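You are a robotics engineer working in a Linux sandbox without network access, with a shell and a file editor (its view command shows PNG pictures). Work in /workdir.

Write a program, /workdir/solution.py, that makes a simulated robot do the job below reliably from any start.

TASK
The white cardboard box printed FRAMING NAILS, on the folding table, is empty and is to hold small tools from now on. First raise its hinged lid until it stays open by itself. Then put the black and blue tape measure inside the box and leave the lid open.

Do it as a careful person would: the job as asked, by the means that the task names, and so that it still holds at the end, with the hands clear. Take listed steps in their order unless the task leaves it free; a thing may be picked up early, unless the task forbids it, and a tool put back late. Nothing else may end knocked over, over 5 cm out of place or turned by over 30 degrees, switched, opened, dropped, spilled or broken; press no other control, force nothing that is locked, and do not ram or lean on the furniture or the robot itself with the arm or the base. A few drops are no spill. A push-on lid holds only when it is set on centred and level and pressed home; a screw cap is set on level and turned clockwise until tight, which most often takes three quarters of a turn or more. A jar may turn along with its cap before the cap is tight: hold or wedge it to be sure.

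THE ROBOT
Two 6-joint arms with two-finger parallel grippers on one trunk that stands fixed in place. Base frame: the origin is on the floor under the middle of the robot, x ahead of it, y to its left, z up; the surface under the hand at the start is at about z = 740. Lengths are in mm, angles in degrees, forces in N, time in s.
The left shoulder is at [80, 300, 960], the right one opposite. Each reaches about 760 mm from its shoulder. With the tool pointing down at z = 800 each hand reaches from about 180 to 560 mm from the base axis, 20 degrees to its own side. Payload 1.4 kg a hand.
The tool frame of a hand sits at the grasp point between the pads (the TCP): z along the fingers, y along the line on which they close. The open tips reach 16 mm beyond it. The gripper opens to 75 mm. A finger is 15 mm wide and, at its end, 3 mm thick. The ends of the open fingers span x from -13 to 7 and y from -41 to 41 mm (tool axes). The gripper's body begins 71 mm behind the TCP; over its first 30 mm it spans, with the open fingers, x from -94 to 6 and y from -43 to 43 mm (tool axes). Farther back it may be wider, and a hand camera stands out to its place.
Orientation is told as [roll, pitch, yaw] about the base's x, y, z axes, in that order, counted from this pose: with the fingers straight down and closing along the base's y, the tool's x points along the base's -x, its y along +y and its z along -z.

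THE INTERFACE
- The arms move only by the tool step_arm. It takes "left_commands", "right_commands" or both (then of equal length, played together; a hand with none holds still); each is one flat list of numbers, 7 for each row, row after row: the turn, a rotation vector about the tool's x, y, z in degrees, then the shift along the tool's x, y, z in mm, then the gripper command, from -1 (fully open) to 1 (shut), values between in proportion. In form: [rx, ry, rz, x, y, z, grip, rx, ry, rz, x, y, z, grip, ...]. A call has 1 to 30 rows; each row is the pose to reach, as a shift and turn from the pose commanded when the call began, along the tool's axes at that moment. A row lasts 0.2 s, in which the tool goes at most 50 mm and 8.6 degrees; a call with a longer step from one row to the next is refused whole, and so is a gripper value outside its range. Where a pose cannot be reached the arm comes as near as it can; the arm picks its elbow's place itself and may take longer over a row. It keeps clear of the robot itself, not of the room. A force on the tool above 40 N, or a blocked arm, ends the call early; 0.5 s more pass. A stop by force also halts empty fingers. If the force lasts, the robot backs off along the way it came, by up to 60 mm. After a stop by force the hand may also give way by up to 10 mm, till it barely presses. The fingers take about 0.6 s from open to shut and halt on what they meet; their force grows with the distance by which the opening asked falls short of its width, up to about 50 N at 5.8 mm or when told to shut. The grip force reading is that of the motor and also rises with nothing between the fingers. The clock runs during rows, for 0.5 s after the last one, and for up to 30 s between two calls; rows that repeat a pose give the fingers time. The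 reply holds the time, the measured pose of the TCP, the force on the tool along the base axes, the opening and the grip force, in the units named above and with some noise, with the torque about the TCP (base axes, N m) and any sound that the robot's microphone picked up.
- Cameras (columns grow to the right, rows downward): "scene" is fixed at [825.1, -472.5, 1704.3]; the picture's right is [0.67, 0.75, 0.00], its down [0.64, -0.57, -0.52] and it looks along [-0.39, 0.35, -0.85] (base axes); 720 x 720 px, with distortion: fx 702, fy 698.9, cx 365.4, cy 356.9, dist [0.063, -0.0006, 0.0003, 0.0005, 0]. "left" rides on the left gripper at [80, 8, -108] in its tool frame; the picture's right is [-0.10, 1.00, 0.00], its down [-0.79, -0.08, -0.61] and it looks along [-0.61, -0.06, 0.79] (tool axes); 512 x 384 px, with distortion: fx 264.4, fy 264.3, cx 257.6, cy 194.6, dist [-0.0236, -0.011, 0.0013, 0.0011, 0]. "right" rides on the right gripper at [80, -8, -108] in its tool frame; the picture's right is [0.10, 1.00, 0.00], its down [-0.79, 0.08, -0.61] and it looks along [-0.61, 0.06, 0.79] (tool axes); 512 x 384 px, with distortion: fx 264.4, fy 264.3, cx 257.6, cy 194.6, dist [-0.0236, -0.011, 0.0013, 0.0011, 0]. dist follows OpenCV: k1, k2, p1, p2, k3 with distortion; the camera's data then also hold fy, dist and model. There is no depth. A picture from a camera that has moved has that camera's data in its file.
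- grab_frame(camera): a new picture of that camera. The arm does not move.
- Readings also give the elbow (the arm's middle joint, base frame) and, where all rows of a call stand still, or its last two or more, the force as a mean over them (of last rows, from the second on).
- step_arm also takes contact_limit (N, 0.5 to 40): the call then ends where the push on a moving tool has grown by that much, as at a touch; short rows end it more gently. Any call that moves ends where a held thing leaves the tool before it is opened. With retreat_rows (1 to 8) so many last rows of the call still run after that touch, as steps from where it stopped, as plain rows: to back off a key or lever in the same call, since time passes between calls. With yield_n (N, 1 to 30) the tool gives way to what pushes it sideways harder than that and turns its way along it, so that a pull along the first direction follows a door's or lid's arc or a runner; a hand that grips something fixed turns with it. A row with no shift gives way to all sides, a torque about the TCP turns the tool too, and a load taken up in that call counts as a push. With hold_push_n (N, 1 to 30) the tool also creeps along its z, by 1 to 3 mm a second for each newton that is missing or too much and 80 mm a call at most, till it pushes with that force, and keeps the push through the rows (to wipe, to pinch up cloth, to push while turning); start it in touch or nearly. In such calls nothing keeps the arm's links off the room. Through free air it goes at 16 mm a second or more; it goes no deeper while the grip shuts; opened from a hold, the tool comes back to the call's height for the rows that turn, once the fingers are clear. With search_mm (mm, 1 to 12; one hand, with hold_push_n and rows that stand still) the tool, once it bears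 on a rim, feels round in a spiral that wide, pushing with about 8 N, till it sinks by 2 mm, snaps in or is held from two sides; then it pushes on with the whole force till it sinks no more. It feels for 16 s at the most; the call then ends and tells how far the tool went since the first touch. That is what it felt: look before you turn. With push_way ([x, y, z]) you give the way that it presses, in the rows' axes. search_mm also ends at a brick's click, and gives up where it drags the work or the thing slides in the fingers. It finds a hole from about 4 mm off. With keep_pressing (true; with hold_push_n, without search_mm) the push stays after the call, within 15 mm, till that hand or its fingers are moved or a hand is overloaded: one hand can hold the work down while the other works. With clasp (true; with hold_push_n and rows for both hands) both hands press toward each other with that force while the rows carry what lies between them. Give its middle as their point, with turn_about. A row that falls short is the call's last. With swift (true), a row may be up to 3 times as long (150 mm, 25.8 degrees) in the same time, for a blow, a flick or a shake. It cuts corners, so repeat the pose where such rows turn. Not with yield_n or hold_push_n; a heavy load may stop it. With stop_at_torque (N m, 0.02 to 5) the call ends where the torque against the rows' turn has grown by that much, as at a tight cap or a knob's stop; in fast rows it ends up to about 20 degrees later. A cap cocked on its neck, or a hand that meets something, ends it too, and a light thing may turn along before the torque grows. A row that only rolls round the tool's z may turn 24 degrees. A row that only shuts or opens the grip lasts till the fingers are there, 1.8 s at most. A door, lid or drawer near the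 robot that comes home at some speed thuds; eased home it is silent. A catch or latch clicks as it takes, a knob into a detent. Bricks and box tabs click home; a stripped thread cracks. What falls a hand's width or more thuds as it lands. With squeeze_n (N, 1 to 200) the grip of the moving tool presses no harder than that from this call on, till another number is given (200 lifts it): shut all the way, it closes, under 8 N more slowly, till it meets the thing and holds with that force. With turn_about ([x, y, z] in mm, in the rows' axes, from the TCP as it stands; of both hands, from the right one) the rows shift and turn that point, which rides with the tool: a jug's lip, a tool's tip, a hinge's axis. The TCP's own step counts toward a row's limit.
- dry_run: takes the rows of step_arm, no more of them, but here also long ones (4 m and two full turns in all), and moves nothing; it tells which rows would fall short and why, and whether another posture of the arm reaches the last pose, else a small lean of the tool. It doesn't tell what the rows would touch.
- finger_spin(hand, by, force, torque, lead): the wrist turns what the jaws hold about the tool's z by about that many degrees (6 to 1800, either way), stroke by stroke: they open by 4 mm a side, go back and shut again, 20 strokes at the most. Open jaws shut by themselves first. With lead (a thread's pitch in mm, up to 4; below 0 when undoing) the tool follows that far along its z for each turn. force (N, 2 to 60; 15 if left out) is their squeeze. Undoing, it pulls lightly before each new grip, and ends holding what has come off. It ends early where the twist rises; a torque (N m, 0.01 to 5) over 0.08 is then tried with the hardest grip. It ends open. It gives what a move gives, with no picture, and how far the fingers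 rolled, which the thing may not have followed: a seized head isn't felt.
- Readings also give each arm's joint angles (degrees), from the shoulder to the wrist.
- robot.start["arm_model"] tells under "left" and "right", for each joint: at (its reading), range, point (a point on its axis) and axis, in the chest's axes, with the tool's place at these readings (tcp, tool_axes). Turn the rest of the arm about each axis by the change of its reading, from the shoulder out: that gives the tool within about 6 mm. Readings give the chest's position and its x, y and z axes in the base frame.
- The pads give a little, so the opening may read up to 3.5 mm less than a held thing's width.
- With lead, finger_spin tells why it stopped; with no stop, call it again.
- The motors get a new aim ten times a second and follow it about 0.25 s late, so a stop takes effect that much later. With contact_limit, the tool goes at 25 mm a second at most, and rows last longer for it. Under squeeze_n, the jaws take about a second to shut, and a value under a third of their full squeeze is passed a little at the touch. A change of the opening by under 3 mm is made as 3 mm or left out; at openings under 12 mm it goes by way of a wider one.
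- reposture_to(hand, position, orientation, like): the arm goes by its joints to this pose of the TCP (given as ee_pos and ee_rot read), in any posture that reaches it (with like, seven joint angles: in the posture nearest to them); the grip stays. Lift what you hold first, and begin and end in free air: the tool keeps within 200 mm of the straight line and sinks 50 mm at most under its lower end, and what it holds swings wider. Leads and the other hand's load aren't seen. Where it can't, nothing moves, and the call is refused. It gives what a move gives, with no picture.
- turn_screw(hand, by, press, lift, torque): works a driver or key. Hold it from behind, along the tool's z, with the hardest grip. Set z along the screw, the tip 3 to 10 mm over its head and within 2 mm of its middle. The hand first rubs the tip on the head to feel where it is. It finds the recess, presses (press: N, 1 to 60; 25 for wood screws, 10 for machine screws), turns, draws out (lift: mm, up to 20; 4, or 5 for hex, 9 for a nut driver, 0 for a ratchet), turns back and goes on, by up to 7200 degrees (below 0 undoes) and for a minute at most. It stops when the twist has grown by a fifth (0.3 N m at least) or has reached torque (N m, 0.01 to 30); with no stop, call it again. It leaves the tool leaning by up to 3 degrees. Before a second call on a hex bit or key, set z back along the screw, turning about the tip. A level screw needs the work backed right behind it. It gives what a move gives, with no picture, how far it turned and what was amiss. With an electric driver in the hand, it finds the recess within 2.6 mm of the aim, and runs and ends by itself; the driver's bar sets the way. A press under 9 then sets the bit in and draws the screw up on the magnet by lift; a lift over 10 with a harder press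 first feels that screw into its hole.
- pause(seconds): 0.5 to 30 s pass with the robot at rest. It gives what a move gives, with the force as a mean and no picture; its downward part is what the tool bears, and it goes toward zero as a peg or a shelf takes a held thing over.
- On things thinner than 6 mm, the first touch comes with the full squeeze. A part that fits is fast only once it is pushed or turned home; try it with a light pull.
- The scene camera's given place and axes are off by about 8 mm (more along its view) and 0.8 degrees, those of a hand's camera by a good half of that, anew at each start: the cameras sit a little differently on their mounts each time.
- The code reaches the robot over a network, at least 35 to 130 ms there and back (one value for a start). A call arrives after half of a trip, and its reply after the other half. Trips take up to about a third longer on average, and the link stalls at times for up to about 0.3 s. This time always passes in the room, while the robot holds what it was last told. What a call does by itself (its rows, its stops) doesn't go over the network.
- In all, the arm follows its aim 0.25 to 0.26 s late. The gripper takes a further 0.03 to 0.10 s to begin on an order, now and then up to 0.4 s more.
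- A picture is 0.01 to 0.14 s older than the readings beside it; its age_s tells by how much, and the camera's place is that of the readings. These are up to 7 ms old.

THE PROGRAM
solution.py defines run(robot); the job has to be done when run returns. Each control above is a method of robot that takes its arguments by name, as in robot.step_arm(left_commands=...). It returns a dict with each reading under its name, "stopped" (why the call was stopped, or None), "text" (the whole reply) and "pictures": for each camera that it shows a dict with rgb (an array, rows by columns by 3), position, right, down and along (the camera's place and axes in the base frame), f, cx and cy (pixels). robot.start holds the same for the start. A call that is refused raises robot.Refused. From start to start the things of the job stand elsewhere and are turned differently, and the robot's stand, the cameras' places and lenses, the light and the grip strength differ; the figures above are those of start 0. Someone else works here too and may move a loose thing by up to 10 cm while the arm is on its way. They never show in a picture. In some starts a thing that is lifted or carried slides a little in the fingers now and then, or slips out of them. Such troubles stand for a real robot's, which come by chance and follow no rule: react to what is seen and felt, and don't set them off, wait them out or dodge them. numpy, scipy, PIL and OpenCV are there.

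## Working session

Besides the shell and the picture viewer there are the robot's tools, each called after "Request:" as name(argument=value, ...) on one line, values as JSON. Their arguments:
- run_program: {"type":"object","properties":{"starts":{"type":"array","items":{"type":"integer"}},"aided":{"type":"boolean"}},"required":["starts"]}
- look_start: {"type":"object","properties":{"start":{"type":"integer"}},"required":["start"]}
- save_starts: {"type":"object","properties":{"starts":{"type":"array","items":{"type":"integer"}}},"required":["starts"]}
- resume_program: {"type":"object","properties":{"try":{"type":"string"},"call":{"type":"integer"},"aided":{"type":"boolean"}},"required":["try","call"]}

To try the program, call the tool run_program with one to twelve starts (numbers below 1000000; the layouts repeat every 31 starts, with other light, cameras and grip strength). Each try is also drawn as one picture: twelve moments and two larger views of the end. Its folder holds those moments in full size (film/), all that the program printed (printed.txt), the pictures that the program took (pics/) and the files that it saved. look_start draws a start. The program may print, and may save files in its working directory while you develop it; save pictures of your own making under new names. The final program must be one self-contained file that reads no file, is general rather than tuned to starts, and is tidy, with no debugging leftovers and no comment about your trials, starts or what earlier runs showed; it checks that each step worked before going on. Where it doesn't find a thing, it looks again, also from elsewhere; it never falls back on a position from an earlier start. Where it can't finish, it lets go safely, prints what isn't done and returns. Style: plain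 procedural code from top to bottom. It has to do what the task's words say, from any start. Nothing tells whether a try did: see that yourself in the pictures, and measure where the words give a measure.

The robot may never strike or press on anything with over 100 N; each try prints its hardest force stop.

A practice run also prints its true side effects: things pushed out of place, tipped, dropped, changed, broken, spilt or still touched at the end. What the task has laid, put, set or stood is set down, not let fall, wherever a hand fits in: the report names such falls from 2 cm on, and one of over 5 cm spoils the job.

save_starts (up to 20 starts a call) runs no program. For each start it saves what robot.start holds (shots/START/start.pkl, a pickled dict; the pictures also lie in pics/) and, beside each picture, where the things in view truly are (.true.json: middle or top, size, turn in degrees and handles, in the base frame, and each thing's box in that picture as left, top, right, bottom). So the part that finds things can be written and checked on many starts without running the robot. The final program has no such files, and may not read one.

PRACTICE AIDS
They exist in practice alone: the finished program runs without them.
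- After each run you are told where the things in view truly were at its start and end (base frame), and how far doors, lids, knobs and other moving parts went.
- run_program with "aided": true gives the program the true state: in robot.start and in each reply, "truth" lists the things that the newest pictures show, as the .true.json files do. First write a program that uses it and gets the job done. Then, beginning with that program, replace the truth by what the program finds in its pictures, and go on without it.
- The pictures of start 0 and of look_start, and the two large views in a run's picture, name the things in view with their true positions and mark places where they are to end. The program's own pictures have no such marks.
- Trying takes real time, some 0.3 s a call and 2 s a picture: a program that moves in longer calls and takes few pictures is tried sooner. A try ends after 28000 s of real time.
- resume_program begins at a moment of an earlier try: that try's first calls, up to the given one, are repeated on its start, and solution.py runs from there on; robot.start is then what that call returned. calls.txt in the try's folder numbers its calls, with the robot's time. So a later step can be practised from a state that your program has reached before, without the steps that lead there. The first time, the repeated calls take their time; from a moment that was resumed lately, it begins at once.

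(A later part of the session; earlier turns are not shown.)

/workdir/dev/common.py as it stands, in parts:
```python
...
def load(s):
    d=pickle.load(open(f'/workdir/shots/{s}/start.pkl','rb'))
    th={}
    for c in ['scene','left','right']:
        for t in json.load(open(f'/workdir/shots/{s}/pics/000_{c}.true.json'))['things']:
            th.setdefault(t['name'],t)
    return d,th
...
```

Request:
run_program(starts=[200,201,202,203,204,205,206,207,208,209,210,211])

```text
start 200: the program ran to its end; ended at 97 s after 49 calls; force stops 0; side effects: none; picture: runs/018_start200/film.png
truly, at the start (base frame, mm): framing nail box lid middle [538.0, -190.0, 826.0], turned to -0.0 degrees (shut 0.0, open 125.0); tape measure middle [303.0, 141.0, 773.0], turned 129.0 degrees; framing nail box middle [539.0, -189.0, 782.0], turned -28.0 degrees; hammer middle [565.0, 170.0, 756.0], turned 94.0 degrees; battery charger middle [375.0, 520.0, 779.0], turned 98.0 degrees; blue water beaker middle [675.0, 190.0, 870.0], turned 90.0 degrees; battery pack middle [539.0, 553.0, 766.0], turned 110.0 degrees; black tool case lid middle [618.0, -605.0, 933.0], turned to -0.0 degrees (shut 0.0, open 115.0); black tool case middle [615.0, -605.0, 832.0], turned 87.0 degrees; ear defenders middle [690.0, 500.0, 781.0], turned 170.0 degrees
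truly, at the end (base frame, mm): framing nail box lid middle [598.0, -79.0, 894.0], turned to 120.7 degrees (shut 0.0, open 125.0); tape measure middle [548.0, -175.0, 776.0], turned 59.0 degrees; battery charger middle [375.0, 520.0, 779.0], turned 98.0 degrees; black tool case lid middle [618.0, -605.0, 933.0], turned to -0.0 degrees (shut 0.0, open 115.0); battery pack middle [539.0, 553.0, 766.0], turned 110.0 degrees
truly, parts that move: framing nail box lid turns from 0 (shut) to 125 (open) degrees: -0 at the start, -0 to 120.7 on the way, 120.7 at the end; black tool case lid turns from 0 (shut) to 115 (open) degrees: -0 at the start, -0 to -0 on the way, -0 at the end; short lag screw tub lid turns from 0 (shut) to 115 (open) degrees: -0 at the start, -0 to -0 on the way, -0 at the end; long lag screw tub lid turns from 0 (shut) to 115 (open) degrees: -0 at the start, -0 to -0 on the way, -0 at the end
The lid is open and the tape measure is in the box.

start 201: the program ran to its end; ended at 93 s after 42 calls; force stops 0; side effects: none; picture: runs/018_start201/film.png
truly, at the start (base frame, mm): framing nail box lid middle [383.0, -260.0, 826.0], turned to -0.0 degrees (shut 0.0, open 125.0); tape measure middle [397.0, -94.0, 773.0], turned -79.0 degrees; framing nail box middle [383.0, -262.0, 782.0], turned -162.0 degrees; battery charger middle [375.0, 470.0, 779.0], turned 98.0 degrees; hammer middle [565.0, 120.0, 756.0], turned 94.0 degrees; battery pack middle [539.0, 503.0, 766.0], turned 110.0 degrees; blue water beaker middle [675.0, 140.0, 870.0], turned 90.0 degrees; ear defenders middle [690.0, 450.0, 781.0], turned 170.0 degrees; black tool case lid middle [618.0, -655.0, 933.0], turned to -0.0 degrees (shut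 0.0, open 115.0); black tool case middle [615.0, -655.0, 832.0], turned 87.0 degrees
truly, at the end (base frame, mm): framing nail box lid middle [421.0, -377.0, 896.0], turned to 118.4 degrees (shut 0.0, open 125.0); tape measure middle [386.0, -269.0, 776.0], turned 104.0 degrees; framing nail box inside top [383.0, -263.0, 743.0], turned -162.0 degrees; battery charger middle [375.0, 470.0, 779.0], turned 98.0 degrees; framing nail box middle [383.0, -263.0, 782.0], turned -162.0 degrees; battery pack middle [539.0, 503.0, 766.0], turned 110.0 degrees; black tool case lid middle [618.0, -655.0, 933.0], turned to -0.0 degrees (shut 0.0, open 115.0)
truly, parts that move: framing nail box lid turns from 0 (shut) to 125 (open) degrees: -0 at the start, -0 to 118.4 on the way, 118.4 at the end; black tool case lid turns from 0 (shut) to 115 (open) degrees: -0 at the start, -0 to -0 on the way, -0 at the end
The lid is open and the tape measure is in the box.

start 202: the program ran to its end; ended at 92 s after 49 calls; force stops 0; side effects: none; picture: runs/018_start202/film.png
truly, at the start (base frame, mm): framing nail box lid middle [484.0, 139.0, 826.0], turned to -0.0 degrees (shut 0.0, open 125.0); tape measure middle [224.0, 311.0, 773.0], turned 93.0 degrees; framing nail box middle [484.0, 138.0, 782.0], turned -165.0 degrees; blue water beaker middle [343.0, 612.0, 870.0], turned 135.0 degrees; two-inch lag screw middle [659.0, 529.0, 831.0], turned 47.0 degrees; two-inch lag screw middle [621.0, 571.0, 831.0], turned 49.0 degrees; three-inch lag screw middle [620.0, 548.0, 750.0], turned 141.0 degrees; hammer middle [279.0, 520.0, 756.0], turned 139.0 degrees; short lag screw tub middle [651.0, 573.0, 856.0], turned 132.0 degrees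; two-inch lag screw middle [649.0, 565.0, 831.0], turned -136.0 degrees; short lag screw tub lid middle [654.0, 576.0, 897.0], turned to -0.0 degrees (shut 0.0, open 115.0); long lag screw tub lid middle [653.0, 576.0, 816.0], turned to -0.0 degrees (shut 0.0, open 115.0); three-inch lag screw middle [648.0, 560.0, 750.0], turned -37.0 degrees; long lag screw tub middle [651.0, 573.0, 775.0], turned 139.0 degrees; three-inch lag screw middle [661.0, 591.0, 750.0], turned -20.0 degrees; contractor bag box middle [774.0, 484.0, 800.0], turned 135.0 degrees
truly, at the end (base frame, mm): framing nail box lid middle [516.0, 20.0, 896.0], turned to 118.9 degrees (shut 0.0, open 125.0); tape measure middle [468.0, 122.0, 776.0], turned -75.0 degrees; framing nail box inside top [485.0, 136.0, 743.0], turned -165.0 degrees; blue water beaker middle [343.0, 612.0, 870.0], turned 135.0 degrees; hammer middle [279.0, 520.0, 756.0], turned 139.0 degrees; two-inch lag screw middle [621.0, 571.0, 831.0], turned 49.0 degrees
truly, parts that move: framing nail box lid turns from 0 (shut) to 125 (open) degrees: -0 at the start, -0 to 118.9 on the way, 118.9 at the end; short lag screw tub lid turns from 0 (shut) to 115 (open) degrees: -0 at the start, -0 to -0 on the way, -0 at the end; long lag screw tub lid turns from 0 (shut) to 115 (open) degrees: -0 at the start, -0 to -0 on the way, -0 at the end; black tool case lid turns from 0 (shut) to 115 (open) degrees: -0 at the start, -0 to -0 on the way, -0 at the end
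The lid is open and the tape measure is in the box.

start 203: the program ran to its end; ended at 104 s after 49 calls; force stops 0; side effects: none; picture: runs/018_start203/film.png
truly, at the start (base frame, mm): framing nail box lid middle [465.0, -186.0, 826.0], turned to -0.0 degrees (shut 0.0, open 125.0); tape measure middle [439.0, 174.0, 773.0], turned -97.0 degrees; framing nail box middle [465.0, -184.0, 782.0], turned 13.0 degrees; hammer middle [565.0, 170.0, 756.0], turned 94.0 degrees; battery charger middle [375.0, 520.0, 779.0], turned 98.0 degrees; blue water beaker middle [675.0, 190.0, 870.0], turned 90.0 degrees; battery pack middle [539.0, 553.0, 766.0], turned 110.0 degrees; black tool case lid middle [618.0, -605.0, 933.0], turned to -0.0 degrees (shut 0.0, open 115.0); black tool case middle [615.0, -605.0, 832.0], turned 87.0 degrees; ear defenders middle [690.0, 500.0, 781.0], turned 170.0 degrees
truly, at the end (base frame, mm): framing nail box lid middle [437.0, -58.0, 895.0], turned to 120.0 degrees (shut 0.0, open 125.0); tape measure middle [474.0, -164.0, 776.0], turned -89.0 degrees; battery charger middle [375.0, 520.0, 779.0], turned 98.0 degrees; battery pack middle [539.0, 553.0, 766.0], turned 110.0 degrees; black tool case lid middle [618.0, -605.0, 933.0], turned to -0.0 degrees (shut 0.0, open 115.0)
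truly, parts that move: framing nail box lid turns from 0 (shut) to 125 (open) degrees: -0 at the start, -0 to 120 on the way, 120 at the end; black tool case lid turns from 0 (shut) to 115 (open) degrees: -0 at the start, -0 to -0 on the way, -0 at the end; short lag screw tub lid turns from 0 (shut) to 115 (open) degrees: -0 at the start, -0 to -0 on the way, -0 at the end; long lag screw tub lid turns from 0 (shut) to 115 (open) degrees: -0 at the start, -0 to -0 on the way, -0 at the end
The lid is open and the tape measure is in the box.

start 204: the program ran to its end; ended at 85 s after 43 calls; force stops 0; side effects: none; picture: runs/018_start204/film.png
truly, at the start (base frame, mm): framing nail box lid middle [383.0, -89.0, 826.0], turned to -0.0 degrees (shut 0.0, open 125.0); tape measure middle [372.0, 211.0, 773.0], turned -160.0 degrees; hammer middle [565.0, 270.0, 756.0], turned 94.0 degrees; framing nail box middle [382.0, -90.0, 782.0], turned 114.0 degrees; blue water beaker middle [675.0, 290.0, 870.0], turned 90.0 degrees; black tool case lid middle [618.0, -505.0, 933.0], turned to -0.0 degrees (shut 0.0, open 115.0); black tool case middle [615.0, -505.0, 832.0], turned 87.0 degrees; battery charger middle [375.0, 620.0, 779.0], turned 98.0 degrees; battery pack middle [539.0, 653.0, 766.0], turned 110.0 degrees; level rest block middle [750.0, -505.0, 784.0], turned 91.0 degrees
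truly, at the end (base frame, mm): framing nail box lid middle [263.0, -146.0, 897.0], turned to 117.2 degrees (shut 0.0, open 125.0); tape measure middle [372.0, 211.0, 773.0], turned -160.0 degrees; framing nail box middle [372.0, -98.0, 782.0], turned 114.0 degrees; battery charger middle [375.0, 620.0, 779.0], turned 98.0 degrees; battery pack middle [539.0, 653.0, 766.0], turned 110.0 degrees; hammer middle [565.0, 270.0, 756.0], turned 94.0 degrees
truly, parts that move: framing nail box lid turns from 0 (shut) to 125 (open) degrees: -0 at the start, -0 to 117.2 on the way, 117.2 at the end; black tool case lid turns from 0 (shut) to 115 (open) degrees: -0 at the start, -0 to -0 on the way, -0 at the end; short lag screw tub lid turns from 0 (shut) to 115 (open) degrees: -0 at the start, -0 to -0 on the way, -0 at the end; long lag screw tub lid turns from 0 (shut) to 115 (open) degrees: -0 at the start, -0 to -0 on the way, -0 at the end
Not done: the box was not found.

start 205: the program ran to its end; ended at 125 s after 56 calls; force stops 0; side effects: none; picture: runs/018_start205/film.png
truly, at the start (base frame, mm): framing nail box lid middle [426.0, -101.0, 826.0], turned to -0.0 degrees (shut 0.0, open 125.0); tape measure middle [438.0, 155.0, 773.0], turned 29.0 degrees; hammer middle [565.0, 220.0, 756.0], turned 94.0 degrees; framing nail box middle [427.0, -100.0, 782.0], turned -22.0 degrees; blue water beaker middle [675.0, 240.0, 870.0], turned 90.0 degrees; battery charger middle [375.0, 570.0, 779.0], turned 98.0 degrees; black tool case lid middle [618.0, -555.0, 933.0], turned to -0.0 degrees (shut 0.0, open 115.0); black tool case middle [615.0, -555.0, 832.0], turned 87.0 degrees; battery pack middle [539.0, 603.0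, 766.0], turned 110.0 degrees; ear defenders middle [690.0, 550.0, 781.0], turned 170.0 degrees; level rest block middle [750.0, -555.0, 784.0], turned 91.0 degrees
truly, at the end (base frame, mm): framing nail box lid middle [474.0, 15.0, 895.0], turned to 120.6 degrees (shut 0.0, open 125.0); tape measure middle [414.0, -81.0, 776.0], turned -40.0 degrees; black tool case lid middle [618.0, -555.0, 933.0], turned to -0.0 degrees (shut 0.0, open 115.0); black tool case middle [615.0, -555.0, 832.0], turned 87.0 degrees
truly, parts that move: framing nail box lid turns from 0 (shut) to 125 (open) degrees: -0 at the start, -0 to 120.6 on the way, 120.6 at the end; black tool case lid turns from 0 (shut) to 115 (open) degrees: -0 at the start, -0 to -0 on the way, -0 at the end; short lag screw tub lid turns from 0 (shut) to 115 (open) degrees: -0 at the start, -0 to -0 on the way, -0 at the end; long lag screw tub lid turns from 0 (shut) to 115 (open) degrees: -0 at the start, -0 to -0 on the way, -0 at the end
The lid is open and the tape measure is in the box.

start 206: the program ran to its end; ended at 171 s after 77 calls; force stops 0; side effects: none; picture: runs/018_start206/film.png
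truly, at the start (base frame, mm): framing nail box lid middle [537.0, -201.0, 826.0], turned to -0.0 degrees (shut 0.0, open 125.0); tape measure middle [455.0, 136.0, 773.0], turned 70.0 degrees; framing nail box middle [537.0, -199.0, 782.0], turned 0.0 degrees; hammer middle [565.0, 170.0, 756.0], turned 94.0 degrees; battery charger middle [375.0, 520.0, 779.0], turned 98.0 degrees; blue water beaker middle [675.0, 190.0, 870.0], turned 90.0 degrees; battery pack middle [539.0, 553.0, 766.0], turned 110.0 degrees; black tool case lid middle [618.0, -605.0, 933.0], turned to -0.0 degrees (shut 0.0, open 115.0); black tool case middle [615.0, -605.0, 832.0], turned 87.0 degrees; ear defenders middle [690.0, 500.0, 781.0], turned 170.0 degrees
truly, at the end (base frame, mm): framing nail box lid middle [538.0, -77.0, 897.0], turned to 116.8 degrees (shut 0.0, open 125.0); battery charger middle [375.0, 520.0, 779.0], turned 98.0 degrees; black tool case lid middle [618.0, -605.0, 933.0], turned to -0.0 degrees (shut 0.0, open 115.0); battery pack middle [539.0, 553.0, 766.0], turned 110.0 degrees
truly, parts that move: framing nail box lid turns from 0 (shut) to 125 (open) degrees: -0 at the start, -0 to 116.8 on the way, 116.8 at the end; black tool case lid turns from 0 (shut) to 115 (open) degrees: -0 at the start, -0 to -0 on the way, -0 at the end; short lag screw tub lid turns from 0 (shut) to 115 (open) degrees: -0 at the start, -0 to -0 on the way, -0 at the end; long lag screw tub lid turns from 0 (shut) to 115 (open) degrees: -0 at the start, -0 to -0 on the way, -0 at the end
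The lid is open and the tape measure is in the box.

start 207: the program ran to its end; ended at 111 s after 67 calls; force stops 0; side effects: none; picture: runs/018_start207/film.png
truly, at the start (base frame, mm): framing nail box lid middle [466.0, -124.0, 826.0], turned to -0.0 degrees (shut 0.0, open 125.0); tape measure middle [659.0, 164.0, 773.0], turned 34.0 degrees; framing nail box middle [465.0, -126.0, 782.0], turned 156.0 degrees; black tool case lid middle [363.0, -582.0, 933.0], turned to -0.0 degrees (shut 0.0, open 115.0); black tool case middle [361.0, -580.0, 832.0], turned 42.0 degrees; spirit level middle [460.0, -672.0, 854.0], turned 46.0 degrees; level rest block middle [456.0, -675.0, 784.0], turned 46.0 degrees; battery pack middle [608.0, -669.0, 790.0], turned -45.0 degrees
truly, at the end (base frame, mm): framing nail box lid middle [415.0, -242.0, 896.0], turned to 119.1 degrees (shut 0.0, open 125.0); tape measure middle [425.0, -108.0, 776.0], turned -30.0 degrees; framing nail box inside top [464.0, -131.0, 743.0], turned 156.0 degrees; black tool case lid middle [363.0, -582.0, 933.0], turned to -0.0 degrees (shut 0.0, open 115.0); black tool case middle [361.0, -580.0, 832.0], turned 42.0 degrees; lag screw case lid middle [143.0, -759.0, 1012.0], turned to -0.0 degrees (shut 0.0, open 115.0); lag screw case middle [141.0, -757.0, 963.0], turned 41.0 degrees; cordless drill chuck middle [337.0, -795.0, 950.0], turned to 0.0 degrees (shut 0.0, open 360.0); spirit level middle [460.0, -672.0, 854.0], turned 46.0 degrees; parts organiser lid middle [126.0, -790.0, 916.0], turned to -0.0 degrees (shut 0.0, open 115.0); level rest block middle [456.0, -675.0, 784.0], turned 46.0 degrees; parts organiser middle [124.0, -788.0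, 825.0], turned 48.0 degrees; cordless drill trigger middle [318.0, -879.0, 901.0], slid to -0.0 (shut 0.0, open 8.0); cordless drill middle [315.0, -891.0, 886.0], turned 77.0 degrees
truly, parts that move: framing nail box lid turns from 0 (shut) to 125 (open) degrees: -0 at the start, -0 to 119.1 on the way, 119.1 at the end; black tool case lid turns from 0 (shut) to 115 (open) degrees: -0 at the start, -0 to -0 on the way, -0 at the end; lag screw case lid turns from 0 (shut) to 115 (open) degrees: -0 at the start, -0 to -0 on the way, -0 at the end; cordless drill chuck turns from 0 (shut) to 360 (open) degrees: 0 at the start, 0 to 0 on the way, 0 at the end; parts organiser lid turns from 0 (shut) to 115 (open) degrees: -0 at the start, -0 to -0 on the way, -0 at the end; cordless drill trigger slides from 0 (shut) to 8 (open) mm: -0 at the start, -0 to -0 on the way, -0 at the end
The lid is open and the tape measure is in the box.

start 208: the program ran to its end; ended at 83 s after 45 calls; force stops 0; side effects: none; picture: runs/018_start208/film.png
truly, at the start (base frame, mm): framing nail box lid middle [482.0, 149.0, 826.0], turned to -0.0 degrees (shut 0.0, open 125.0); tape measure middle [232.0, 232.0, 773.0], turned 72.0 degrees; framing nail box middle [482.0, 147.0, 782.0], turned 172.0 degrees; blue water beaker middle [378.0, 576.0, 870.0], turned 135.0 degrees; hammer middle [315.0, 484.0, 756.0], turned 139.0 degrees; short lag screw tub middle [686.0, 537.0, 856.0], turned 132.0 degrees; short lag screw tub lid middle [689.0, 540.0, 897.0], turned to -0.0 degrees (shut 0.0, open 115.0); long lag screw tub lid middle [689.0, 541.0, 816.0], turned to -0.0 degrees (shut 0.0, open 115.0); long lag screw tub middle [686.0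, 537.0, 775.0], turned 139.0 degrees; three-inch lag screw middle [696.0, 555.0, 750.0], turned -20.0 degrees; contractor bag box middle [810.0, 449.0, 800.0], turned 135.0 degrees
truly, at the end (base frame, mm): framing nail box lid middle [465.0, 27.0, 896.0], turned to 119.1 degrees (shut 0.0, open 125.0); tape measure middle [479.0, 151.0, 776.0], turned -17.0 degrees; blue water beaker middle [378.0, 576.0, 870.0], turned 135.0 degrees; hammer middle [315.0, 484.0, 756.0], turned 139.0 degrees; battery charger middle [-67.0, 598.0, 779.0], turned 143.0 degrees
truly, parts that move: framing nail box lid turns from 0 (shut) to 125 (open) degrees: -0 at the start, -0 to 119.1 on the way, 119.1 at the end; short lag screw tub lid turns from 0 (shut) to 115 (open) degrees: -0 at the start, -0 to -0 on the way, -0 at the end; long lag screw tub lid turns from 0 (shut) to 115 (open) degrees: -0 at the start, -0 to -0 on the way, -0 at the end; black tool case lid turns from 0 (shut) to 115 (open) degrees: -0 at the start, -0 to -0 on the way, -0 at the end
The lid is open and the tape measure is in the box.

start 209: the program ran to its end; ended at 220 s after 93 calls; force stops 0; side effects: none; picture: runs/018_start209/film.png
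truly, at the start (base frame, mm): framing nail box lid middle [585.0, -124.0, 826.0], turned to -0.0 degrees (shut 0.0, open 125.0); tape measure middle [436.0, 313.0, 773.0], turned -82.0 degrees; hammer middle [565.0, 270.0, 756.0], turned 94.0 degrees; blue water beaker middle [675.0, 290.0, 870.0], turned 90.0 degrees; framing nail box middle [584.0, -125.0, 782.0], turned 142.0 degrees; black tool case lid middle [618.0, -505.0, 933.0], turned to -0.0 degrees (shut 0.0, open 115.0); black tool case middle [615.0, -505.0, 832.0], turned 87.0 degrees; battery charger middle [375.0, 620.0, 779.0], turned 98.0 degrees; battery pack middle [539.0, 653.0, 766.0], turned 110.0 degrees; spirit level middle [750.0, -500.0, 854.0], turned 91.0 degrees; level rest block middle [750.0, -505.0, 784.0], turned 91.0 degrees
truly, at the end (base frame, mm): framing nail box lid middle [509.0, -227.0, 896.0], turned to 119.2 degrees (shut 0.0, open 125.0); tape measure middle [577.0, -113.0, 776.0], turned 161.0 degrees; framing nail box inside top [585.0, -133.0, 743.0], turned 141.0 degrees; battery charger middle [375.0, 620.0, 779.0], turned 98.0 degrees; black tool case lid middle [618.0, -505.0, 933.0], turned to -0.0 degrees (shut 0.0, open 115.0); black tool case middle [615.0, -505.0, 832.0], turned 87.0 degrees
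truly, parts that move: framing nail box lid turns from 0 (shut) to 125 (open) degrees: -0 at the start, -0 to 119.2 on the way, 119.2 at the end; black tool case lid turns from 0 (shut) to 115 (open) degrees: -0 at the start, -0 to -0 on the way, -0 at the end; short lag screw tub lid turns from 0 (shut) to 115 (open) degrees: -0 at the start, -0 to -0 on the way, -0 at the end; long lag screw tub lid turns from 0 (shut) to 115 (open) degrees: -0 at the start, -0 to -0 on the way, -0 at the end
The lid is open and the tape measure is in the box.

start 210: the program ran to its end; ended at 97 s after 59 calls; force stops 0; side effects: none; picture: runs/018_start210/film.png
truly, at the start (base frame, mm): framing nail box lid middle [601.0, -163.0, 826.0], turned to -0.0 degrees (shut 0.0, open 125.0); tape measure middle [432.0, 16.0, 773.0], turned -11.0 degrees; hammer middle [565.0, 170.0, 756.0], turned 94.0 degrees; battery charger middle [375.0, 520.0, 779.0], turned 98.0 degrees; framing nail box middle [602.0, -164.0, 782.0], turned -139.0 degrees; blue water beaker middle [675.0, 190.0, 870.0], turned 90.0 degrees; battery pack middle [539.0, 553.0, 766.0], turned 110.0 degrees; black tool case lid middle [618.0, -605.0, 933.0], turned to -0.0 degrees (shut 0.0, open 115.0); black tool case middle [615.0, -605.0, 832.0], turned 87.0 degrees; ear defenders middle [690.0, 500.0, 781.0], turned 170.0 degrees
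truly, at the end (base frame, mm): framing nail box lid middle [682.0, -256.0, 896.0], turned to 118.8 degrees (shut 0.0, open 125.0); tape measure middle [583.0, -176.0, 776.0], turned -28.0 degrees; framing nail box inside top [604.0, -164.0, 743.0], turned -139.0 degrees; battery charger middle [375.0, 520.0, 779.0], turned 98.0 degrees; black tool case lid middle [618.0, -605.0, 933.0], turned to -0.0 degrees (shut 0.0, open 115.0); battery pack middle [539.0, 553.0, 766.0], turned 110.0 degrees; black tool case middle [615.0, -605.0, 832.0], turned 87.0 degrees
truly, parts that move: framing nail box lid turns from 0 (shut) to 125 (open) degrees: -0 at the start, -0 to 118.8 on the way, 118.8 at the end; black tool case lid turns from 0 (shut) to 115 (open) degrees: -0 at the start, -0 to -0 on the way, -0 at the end; short lag screw tub lid turns from 0 (shut) to 115 (open) degrees: -0 at the start, -0 to -0 on the way, -0 at the end; long lag screw tub lid turns from 0 (shut) to 115 (open) degrees: -0 at the start, -0 to -0 on the way, -0 at the end
The lid is open and the tape measure is in the box.

start 211: the program ran to its end; ended at 87 s after 44 calls; force stops 0; side effects: none; picture: runs/018_start211/film.png
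truly, at the start (base frame, mm): framing nail box lid middle [503.0, -184.0, 826.0], turned to -0.0 degrees (shut 0.0, open 125.0); tape measure middle [305.0, 9.0, 773.0], turned 22.0 degrees; framing nail box middle [503.0, -182.0, 782.0], turned -15.0 degrees; hammer middle [565.0, 170.0, 756.0], turned 94.0 degrees; battery charger middle [375.0, 520.0, 779.0], turned 98.0 degrees; blue water beaker middle [675.0, 190.0, 870.0], turned 90.0 degrees; battery pack middle [539.0, 553.0, 766.0], turned 110.0 degrees; black tool case lid middle [618.0, -605.0, 933.0], turned to -0.0 degrees (shut 0.0, open 115.0); black tool case middle [615.0, -605.0, 832.0], turned 87.0 degrees; ear defenders middle [690.0, 500.0, 781.0], turned 170.0 degrees
truly, at the end (base frame, mm): framing nail box lid middle [536.0, -63.0, 895.0], turned to 119.9 degrees (shut 0.0, open 125.0); tape measure middle [482.0, -176.0, 776.0], turned 75.0 degrees; framing nail box inside top [504.0, -181.0, 743.0], turned -15.0 degrees; battery charger middle [375.0, 520.0, 779.0], turned 98.0 degrees; black tool case lid middle [618.0, -605.0, 933.0], turned to -0.0 degrees (shut 0.0, open 115.0); battery pack middle [539.0, 553.0, 766.0], turned 110.0 degrees
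truly, parts that move: framing nail box lid turns from 0 (shut) to 125 (open) degrees: -0 at the start, -0 to 119.9 on the way, 119.9 at the end; black tool case lid turns from 0 (shut) to 115 (open) degrees: -0 at the start, -0 to -0 on the way, -0 at the end; short lag screw tub lid turns from 0 (shut) to 115 (open) degrees: -0 at the start, -0 to -0 on the way, -0 at the end; long lag screw tub lid turns from 0 (shut) to 115 (open) degrees: -0 at the start, -0 to -0 on the way, -0 at the end
The lid is open and the tape measure is in the box.
```

```bash
cd /workdir/runs; ls 018_start204 018_start204/pics | tr '\n' ' '; cat 018_start204/pics/000_scene.json | head -c 700; echo; cut -c1-140 018_start204/calls.txt | tail -22
```

```text
018_start204: calls.txt film film.png pics printed.txt solution.py  018_start204/pics: 000_left.json 000_left.png 000_right.json 000_right.png 000_scene.json 000_scene.png 002_right.json 002_right.png 005_right.json 005_right.png 007_left.json 007_left.png 010_left.json 010_left.png 012_scene.json 012_scene.png 015_right.json 015_right.png 017_right.json 017_right.png 020_right.json 020_right.png 022_right.json 022_right.png 025_scene.json 025_scene.png 028_left.json 028_left.png 029_scene.json 029_scene.png 032_scene.json 032_scene.png 041_scene.json 041_scene.png 043_right.json 043_right.png 047_right.json 047_right.png 051_right.json 051_right.png 053_right.json 053_right.png {"position": [-221.2, -497.3, 1497.4], "right": [0.679, -0.7341, 0.0], "down": [-0.4269, -0.3949, -0.8135], "along": [0.5972, 0.5524, -0.5816], "f": 862.2, "cx": 365.4, "cy": 356.9, "fy": 858.4, "dist": [0.063, -0.0006, 0.0003, 0.0005, 0], "model": "radial", "age_s": 0.111}
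22 46.0 s grab_frame
23 46.3 s grab_frame
24 48.4 s step_arm
25 49.4 s step_arm
26 49.5 s grab_frame
27 51.5 s step_arm
28 52.3 s step_arm
29 58.9 s step_arm
30 59.7 s step_arm
31 60.7 s step_arm
32 66.9 s step_arm
33 67.0 s grab_frame
34 71.8 s step_arm
35 71.9 s grab_frame
36 74.8 s step_arm
37 75.7 s step_arm
38 75.8 s grab_frame
39 79.5 s step_arm
40 80.2 s step_arm
41 80.3 s grab_frame
42 85.2 s step_arm
43 85.3 s grab_frame
```

View /workdir/runs/018_start206/film.png

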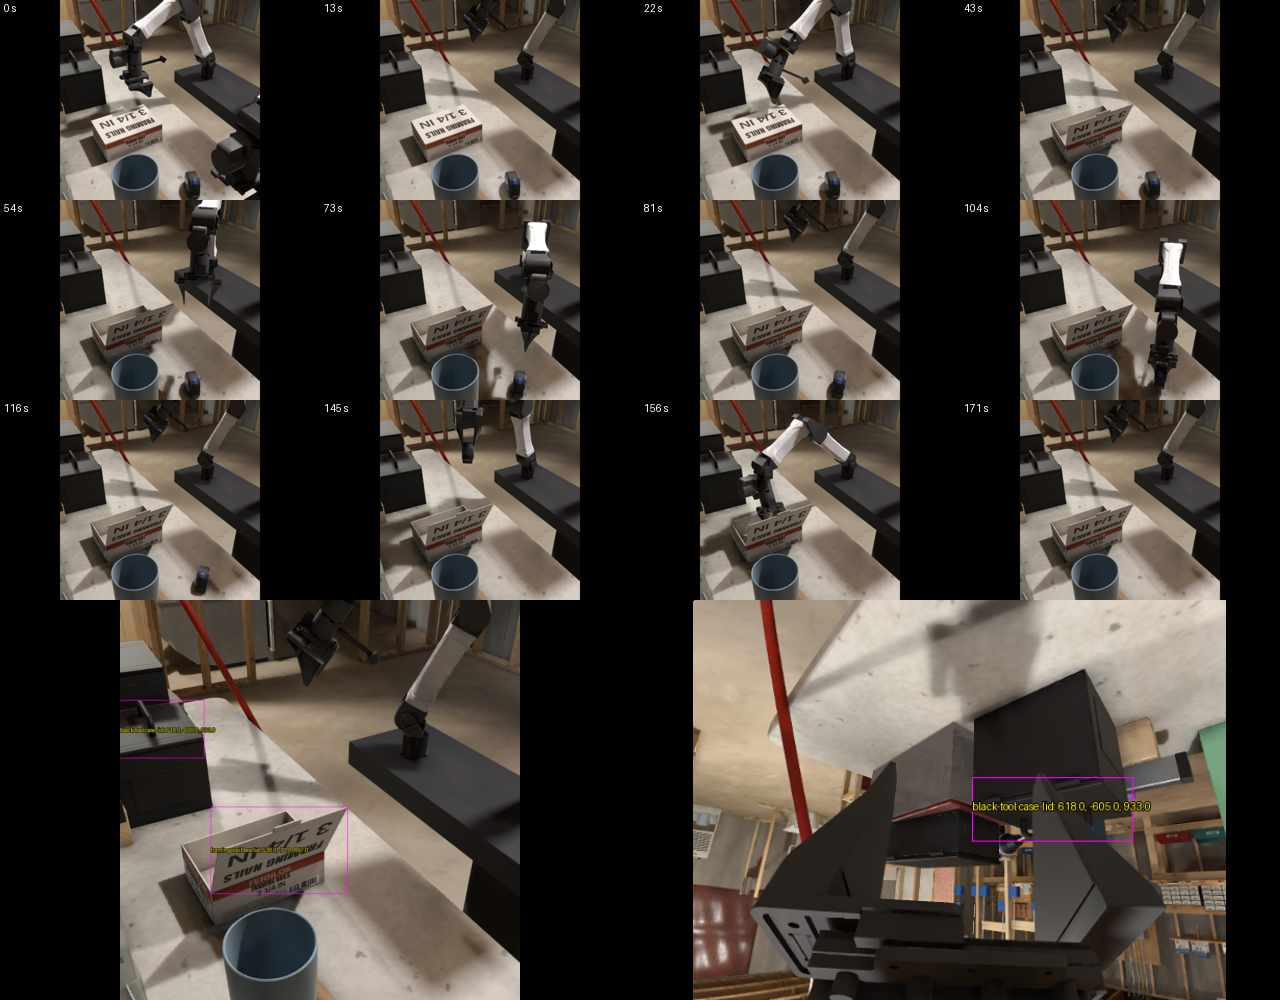

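```bash
cd /workdir/dev; cat > sheet.py <<'E'
import sys,glob,cv2,numpy as np
run,s=int(sys.argv[1]),int(sys.argv[2]); d=f'/workdir/runs/{run:03d}_start{s}/pics/'
fs=sorted(glob.glob(d+'*.png')); print([f.split('/')[-1][:-4] for f in fs])
pick=[f for a in sys.argv[3:] for f in fs if f.split('/')[-1].startswith(a)]
ims=[]
for f in pick:
    im=cv2.imread(f); k=min(512/im.shape[1],420/im.shape[0]); im=cv2.resize(im,None,fx=k,fy=k,interpolation=cv2.INTER_AREA)
    c=np.zeros((420,512,3),np.uint8); c[:im.shape[0],:im.shape[1]]=im; cv2.putText(c,f.split('/')[-1][:-4],(5,20),0,0.6,(0,255,255),2); ims.append(c)
if ims:
    while len(ims)%3: ims.append(ims[0]*0)
    cv2.imwrite('z.png',np.vstack([np.hstack(ims[i:i+3]) for i in range(0,len(ims),3)]))
E
python sheet.py 18 206; python sheet.py 18 209; python sheet.py 18 204 012 015 022 025 041 043 047 051 053
```

```text
['000_left', '000_right', '000_scene', '002_right', '005_right', '007_left', '010_left', '011_scene', '015_right', '016_scene', '021_scene', '030_scene', '036_right', '039_right', '050_scene', '054_right', '056_right', '068_scene', '072_right', '074_right', '082_scene', '092_right', '096_scene']
['000_left', '000_right', '000_scene', '002_right', '005_right', '007_left', '010_left', '011_scene', '014_left', '015_scene', '019_scene', '028_scene', '031_left', '033_left', '042_scene', '045_left', '047_left', '057_scene', '060_left', '062_left', '072_scene', '075_left', '077_left', '086_scene', '091_right', '093_right', '104_scene', '115_right', '118_scene']
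['000_left', '000_right', '000_scene', '002_right', '005_right', '007_left', '010_left', '012_scene', '015_right', '017_right', '020_right', '022_right', '025_scene', '028_left', '029_scene', '032_scene', '041_scene', '043_right', '047_right', '051_right', '053_right']
```

View /workdir/dev/z.png

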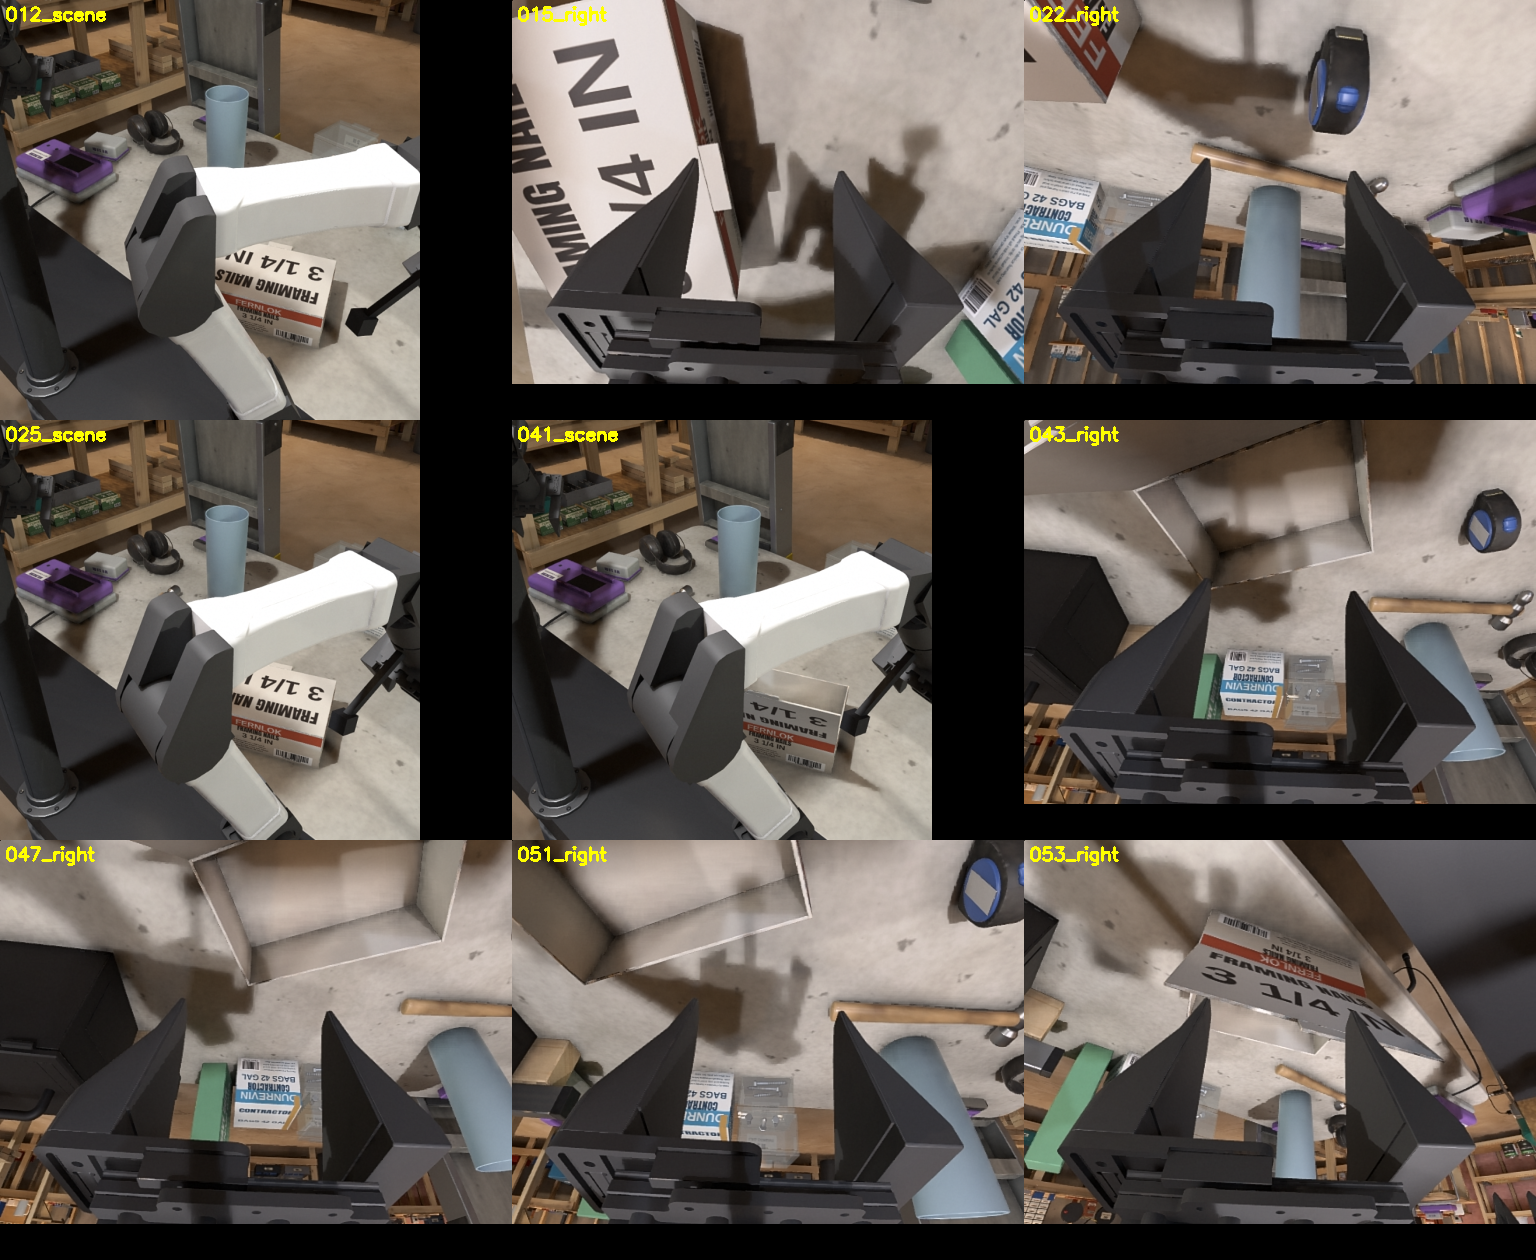

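```bash
cd /workdir; python - <<'E'
import glob,json,re,numpy as np
P={}
for f in glob.glob('shots/*/pics/000_scene.json')+glob.glob('runs/*/pics/000_scene.json'):
    s=int(re.findall(r'(?:shots/|start)(\d+)',f)[0]); j=json.load(open(f)); P[s]=j['position']+[j['f']]
print(len(P))
rows=[]
for s,p in P.items():
    d=np.array(p[:3])-[480,0,740]; rows.append((np.degrees(np.arctan2(d[1],d[0])),s,np.degrees(np.arctan2(d[2],np.hypot(*d[:2]))),np.linalg.norm(d),p[3]))
print(' '.join('%.0f:s%d/e%.0f'%r[:3] for r in sorted(rows)))
R=np.array(rows); print(R.min(0),R.max(0))
E
cd dev; python sheet.py 18 206 036 039 054 056 072 074 092 >/dev/null
```

```text
99
-145:s204/e41 -130:s47/e61 -126:s78/e61 -116:s5/e53 -115:s46/e39 -105:s202/e61 -90:s115/e57 -87:s9/e55 -82:s200/e60 -76:s23/e63 -74:s82/e58 -71:s20/e61 -71:s40/e56 -71:s27/e63 -70:s30/e60 -67:s109/e49 -65:s84/e46 -64:s11/e59 -64:s8/e60 -63:s18/e54 -63:s104/e58 -62:s13/e65 -59:s34/e57 -59:s49/e66 -59:s55/e61 -58:s33/e65 -58:s17/e62 -57:s53/e44 -56:s48/e60 -56:s65/e68 -54:s0/e59 -53:s42/e54 -51:s10/e66 -50:s72/e55 -49:s203/e63 -49:s24/e56 -48:s100/e46 -48:s1/e58 -48:s58/e65 -48:s107/e62 -47:s38/e47 -41:s60/e56 -39:s41/e64 -33:s14/e66 -32:s101/e64 -30:s16/e65 -30:s209/e58 -24:s94/e61 -20:s22/e51 -13:s29/e57 -7:s4/e50 -5:s79/e63 -3:s97/e58 -1:s201/e51 -1:s93/e45 0:s44/e55 3:s57/e61 6:s2/e50 10:s21/e45 11:s12/e50 12:s39/e51 14:s87/e44 15:s45/e43 17:s25/e49 18:s105/e58 20:s59/e62 21:s26/e68 23:s75/e60 24:s43/e42 25:s3/e42 32:s81/e60 33:s99/e57 33:s102/e54 33:s28/e56 34:s211/e54 34:s15/e65 36:s207/e52 38:s95/e52 38:s31/e49 38:s37/e45 38:s208/e65 40:s19/e51 41:s50/e54 43:s35/e45 46:s96/e55 51:s51/e43 51:s205/e54 52:s7/e46 52:s6/e45 53:s85/e42 53:s210/e50 59:s206/e47 61:s67/e50 62:s36/e61 66:s56/e51 82:s83/e63 111:s61/e53 114:s52/e61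 116:s54/e54
[-144.655247      0.           38.67888014  889.60599144  639.4       ] [ 115.86508558  211.           67.59451973 1818.36416045  962.        ]
```

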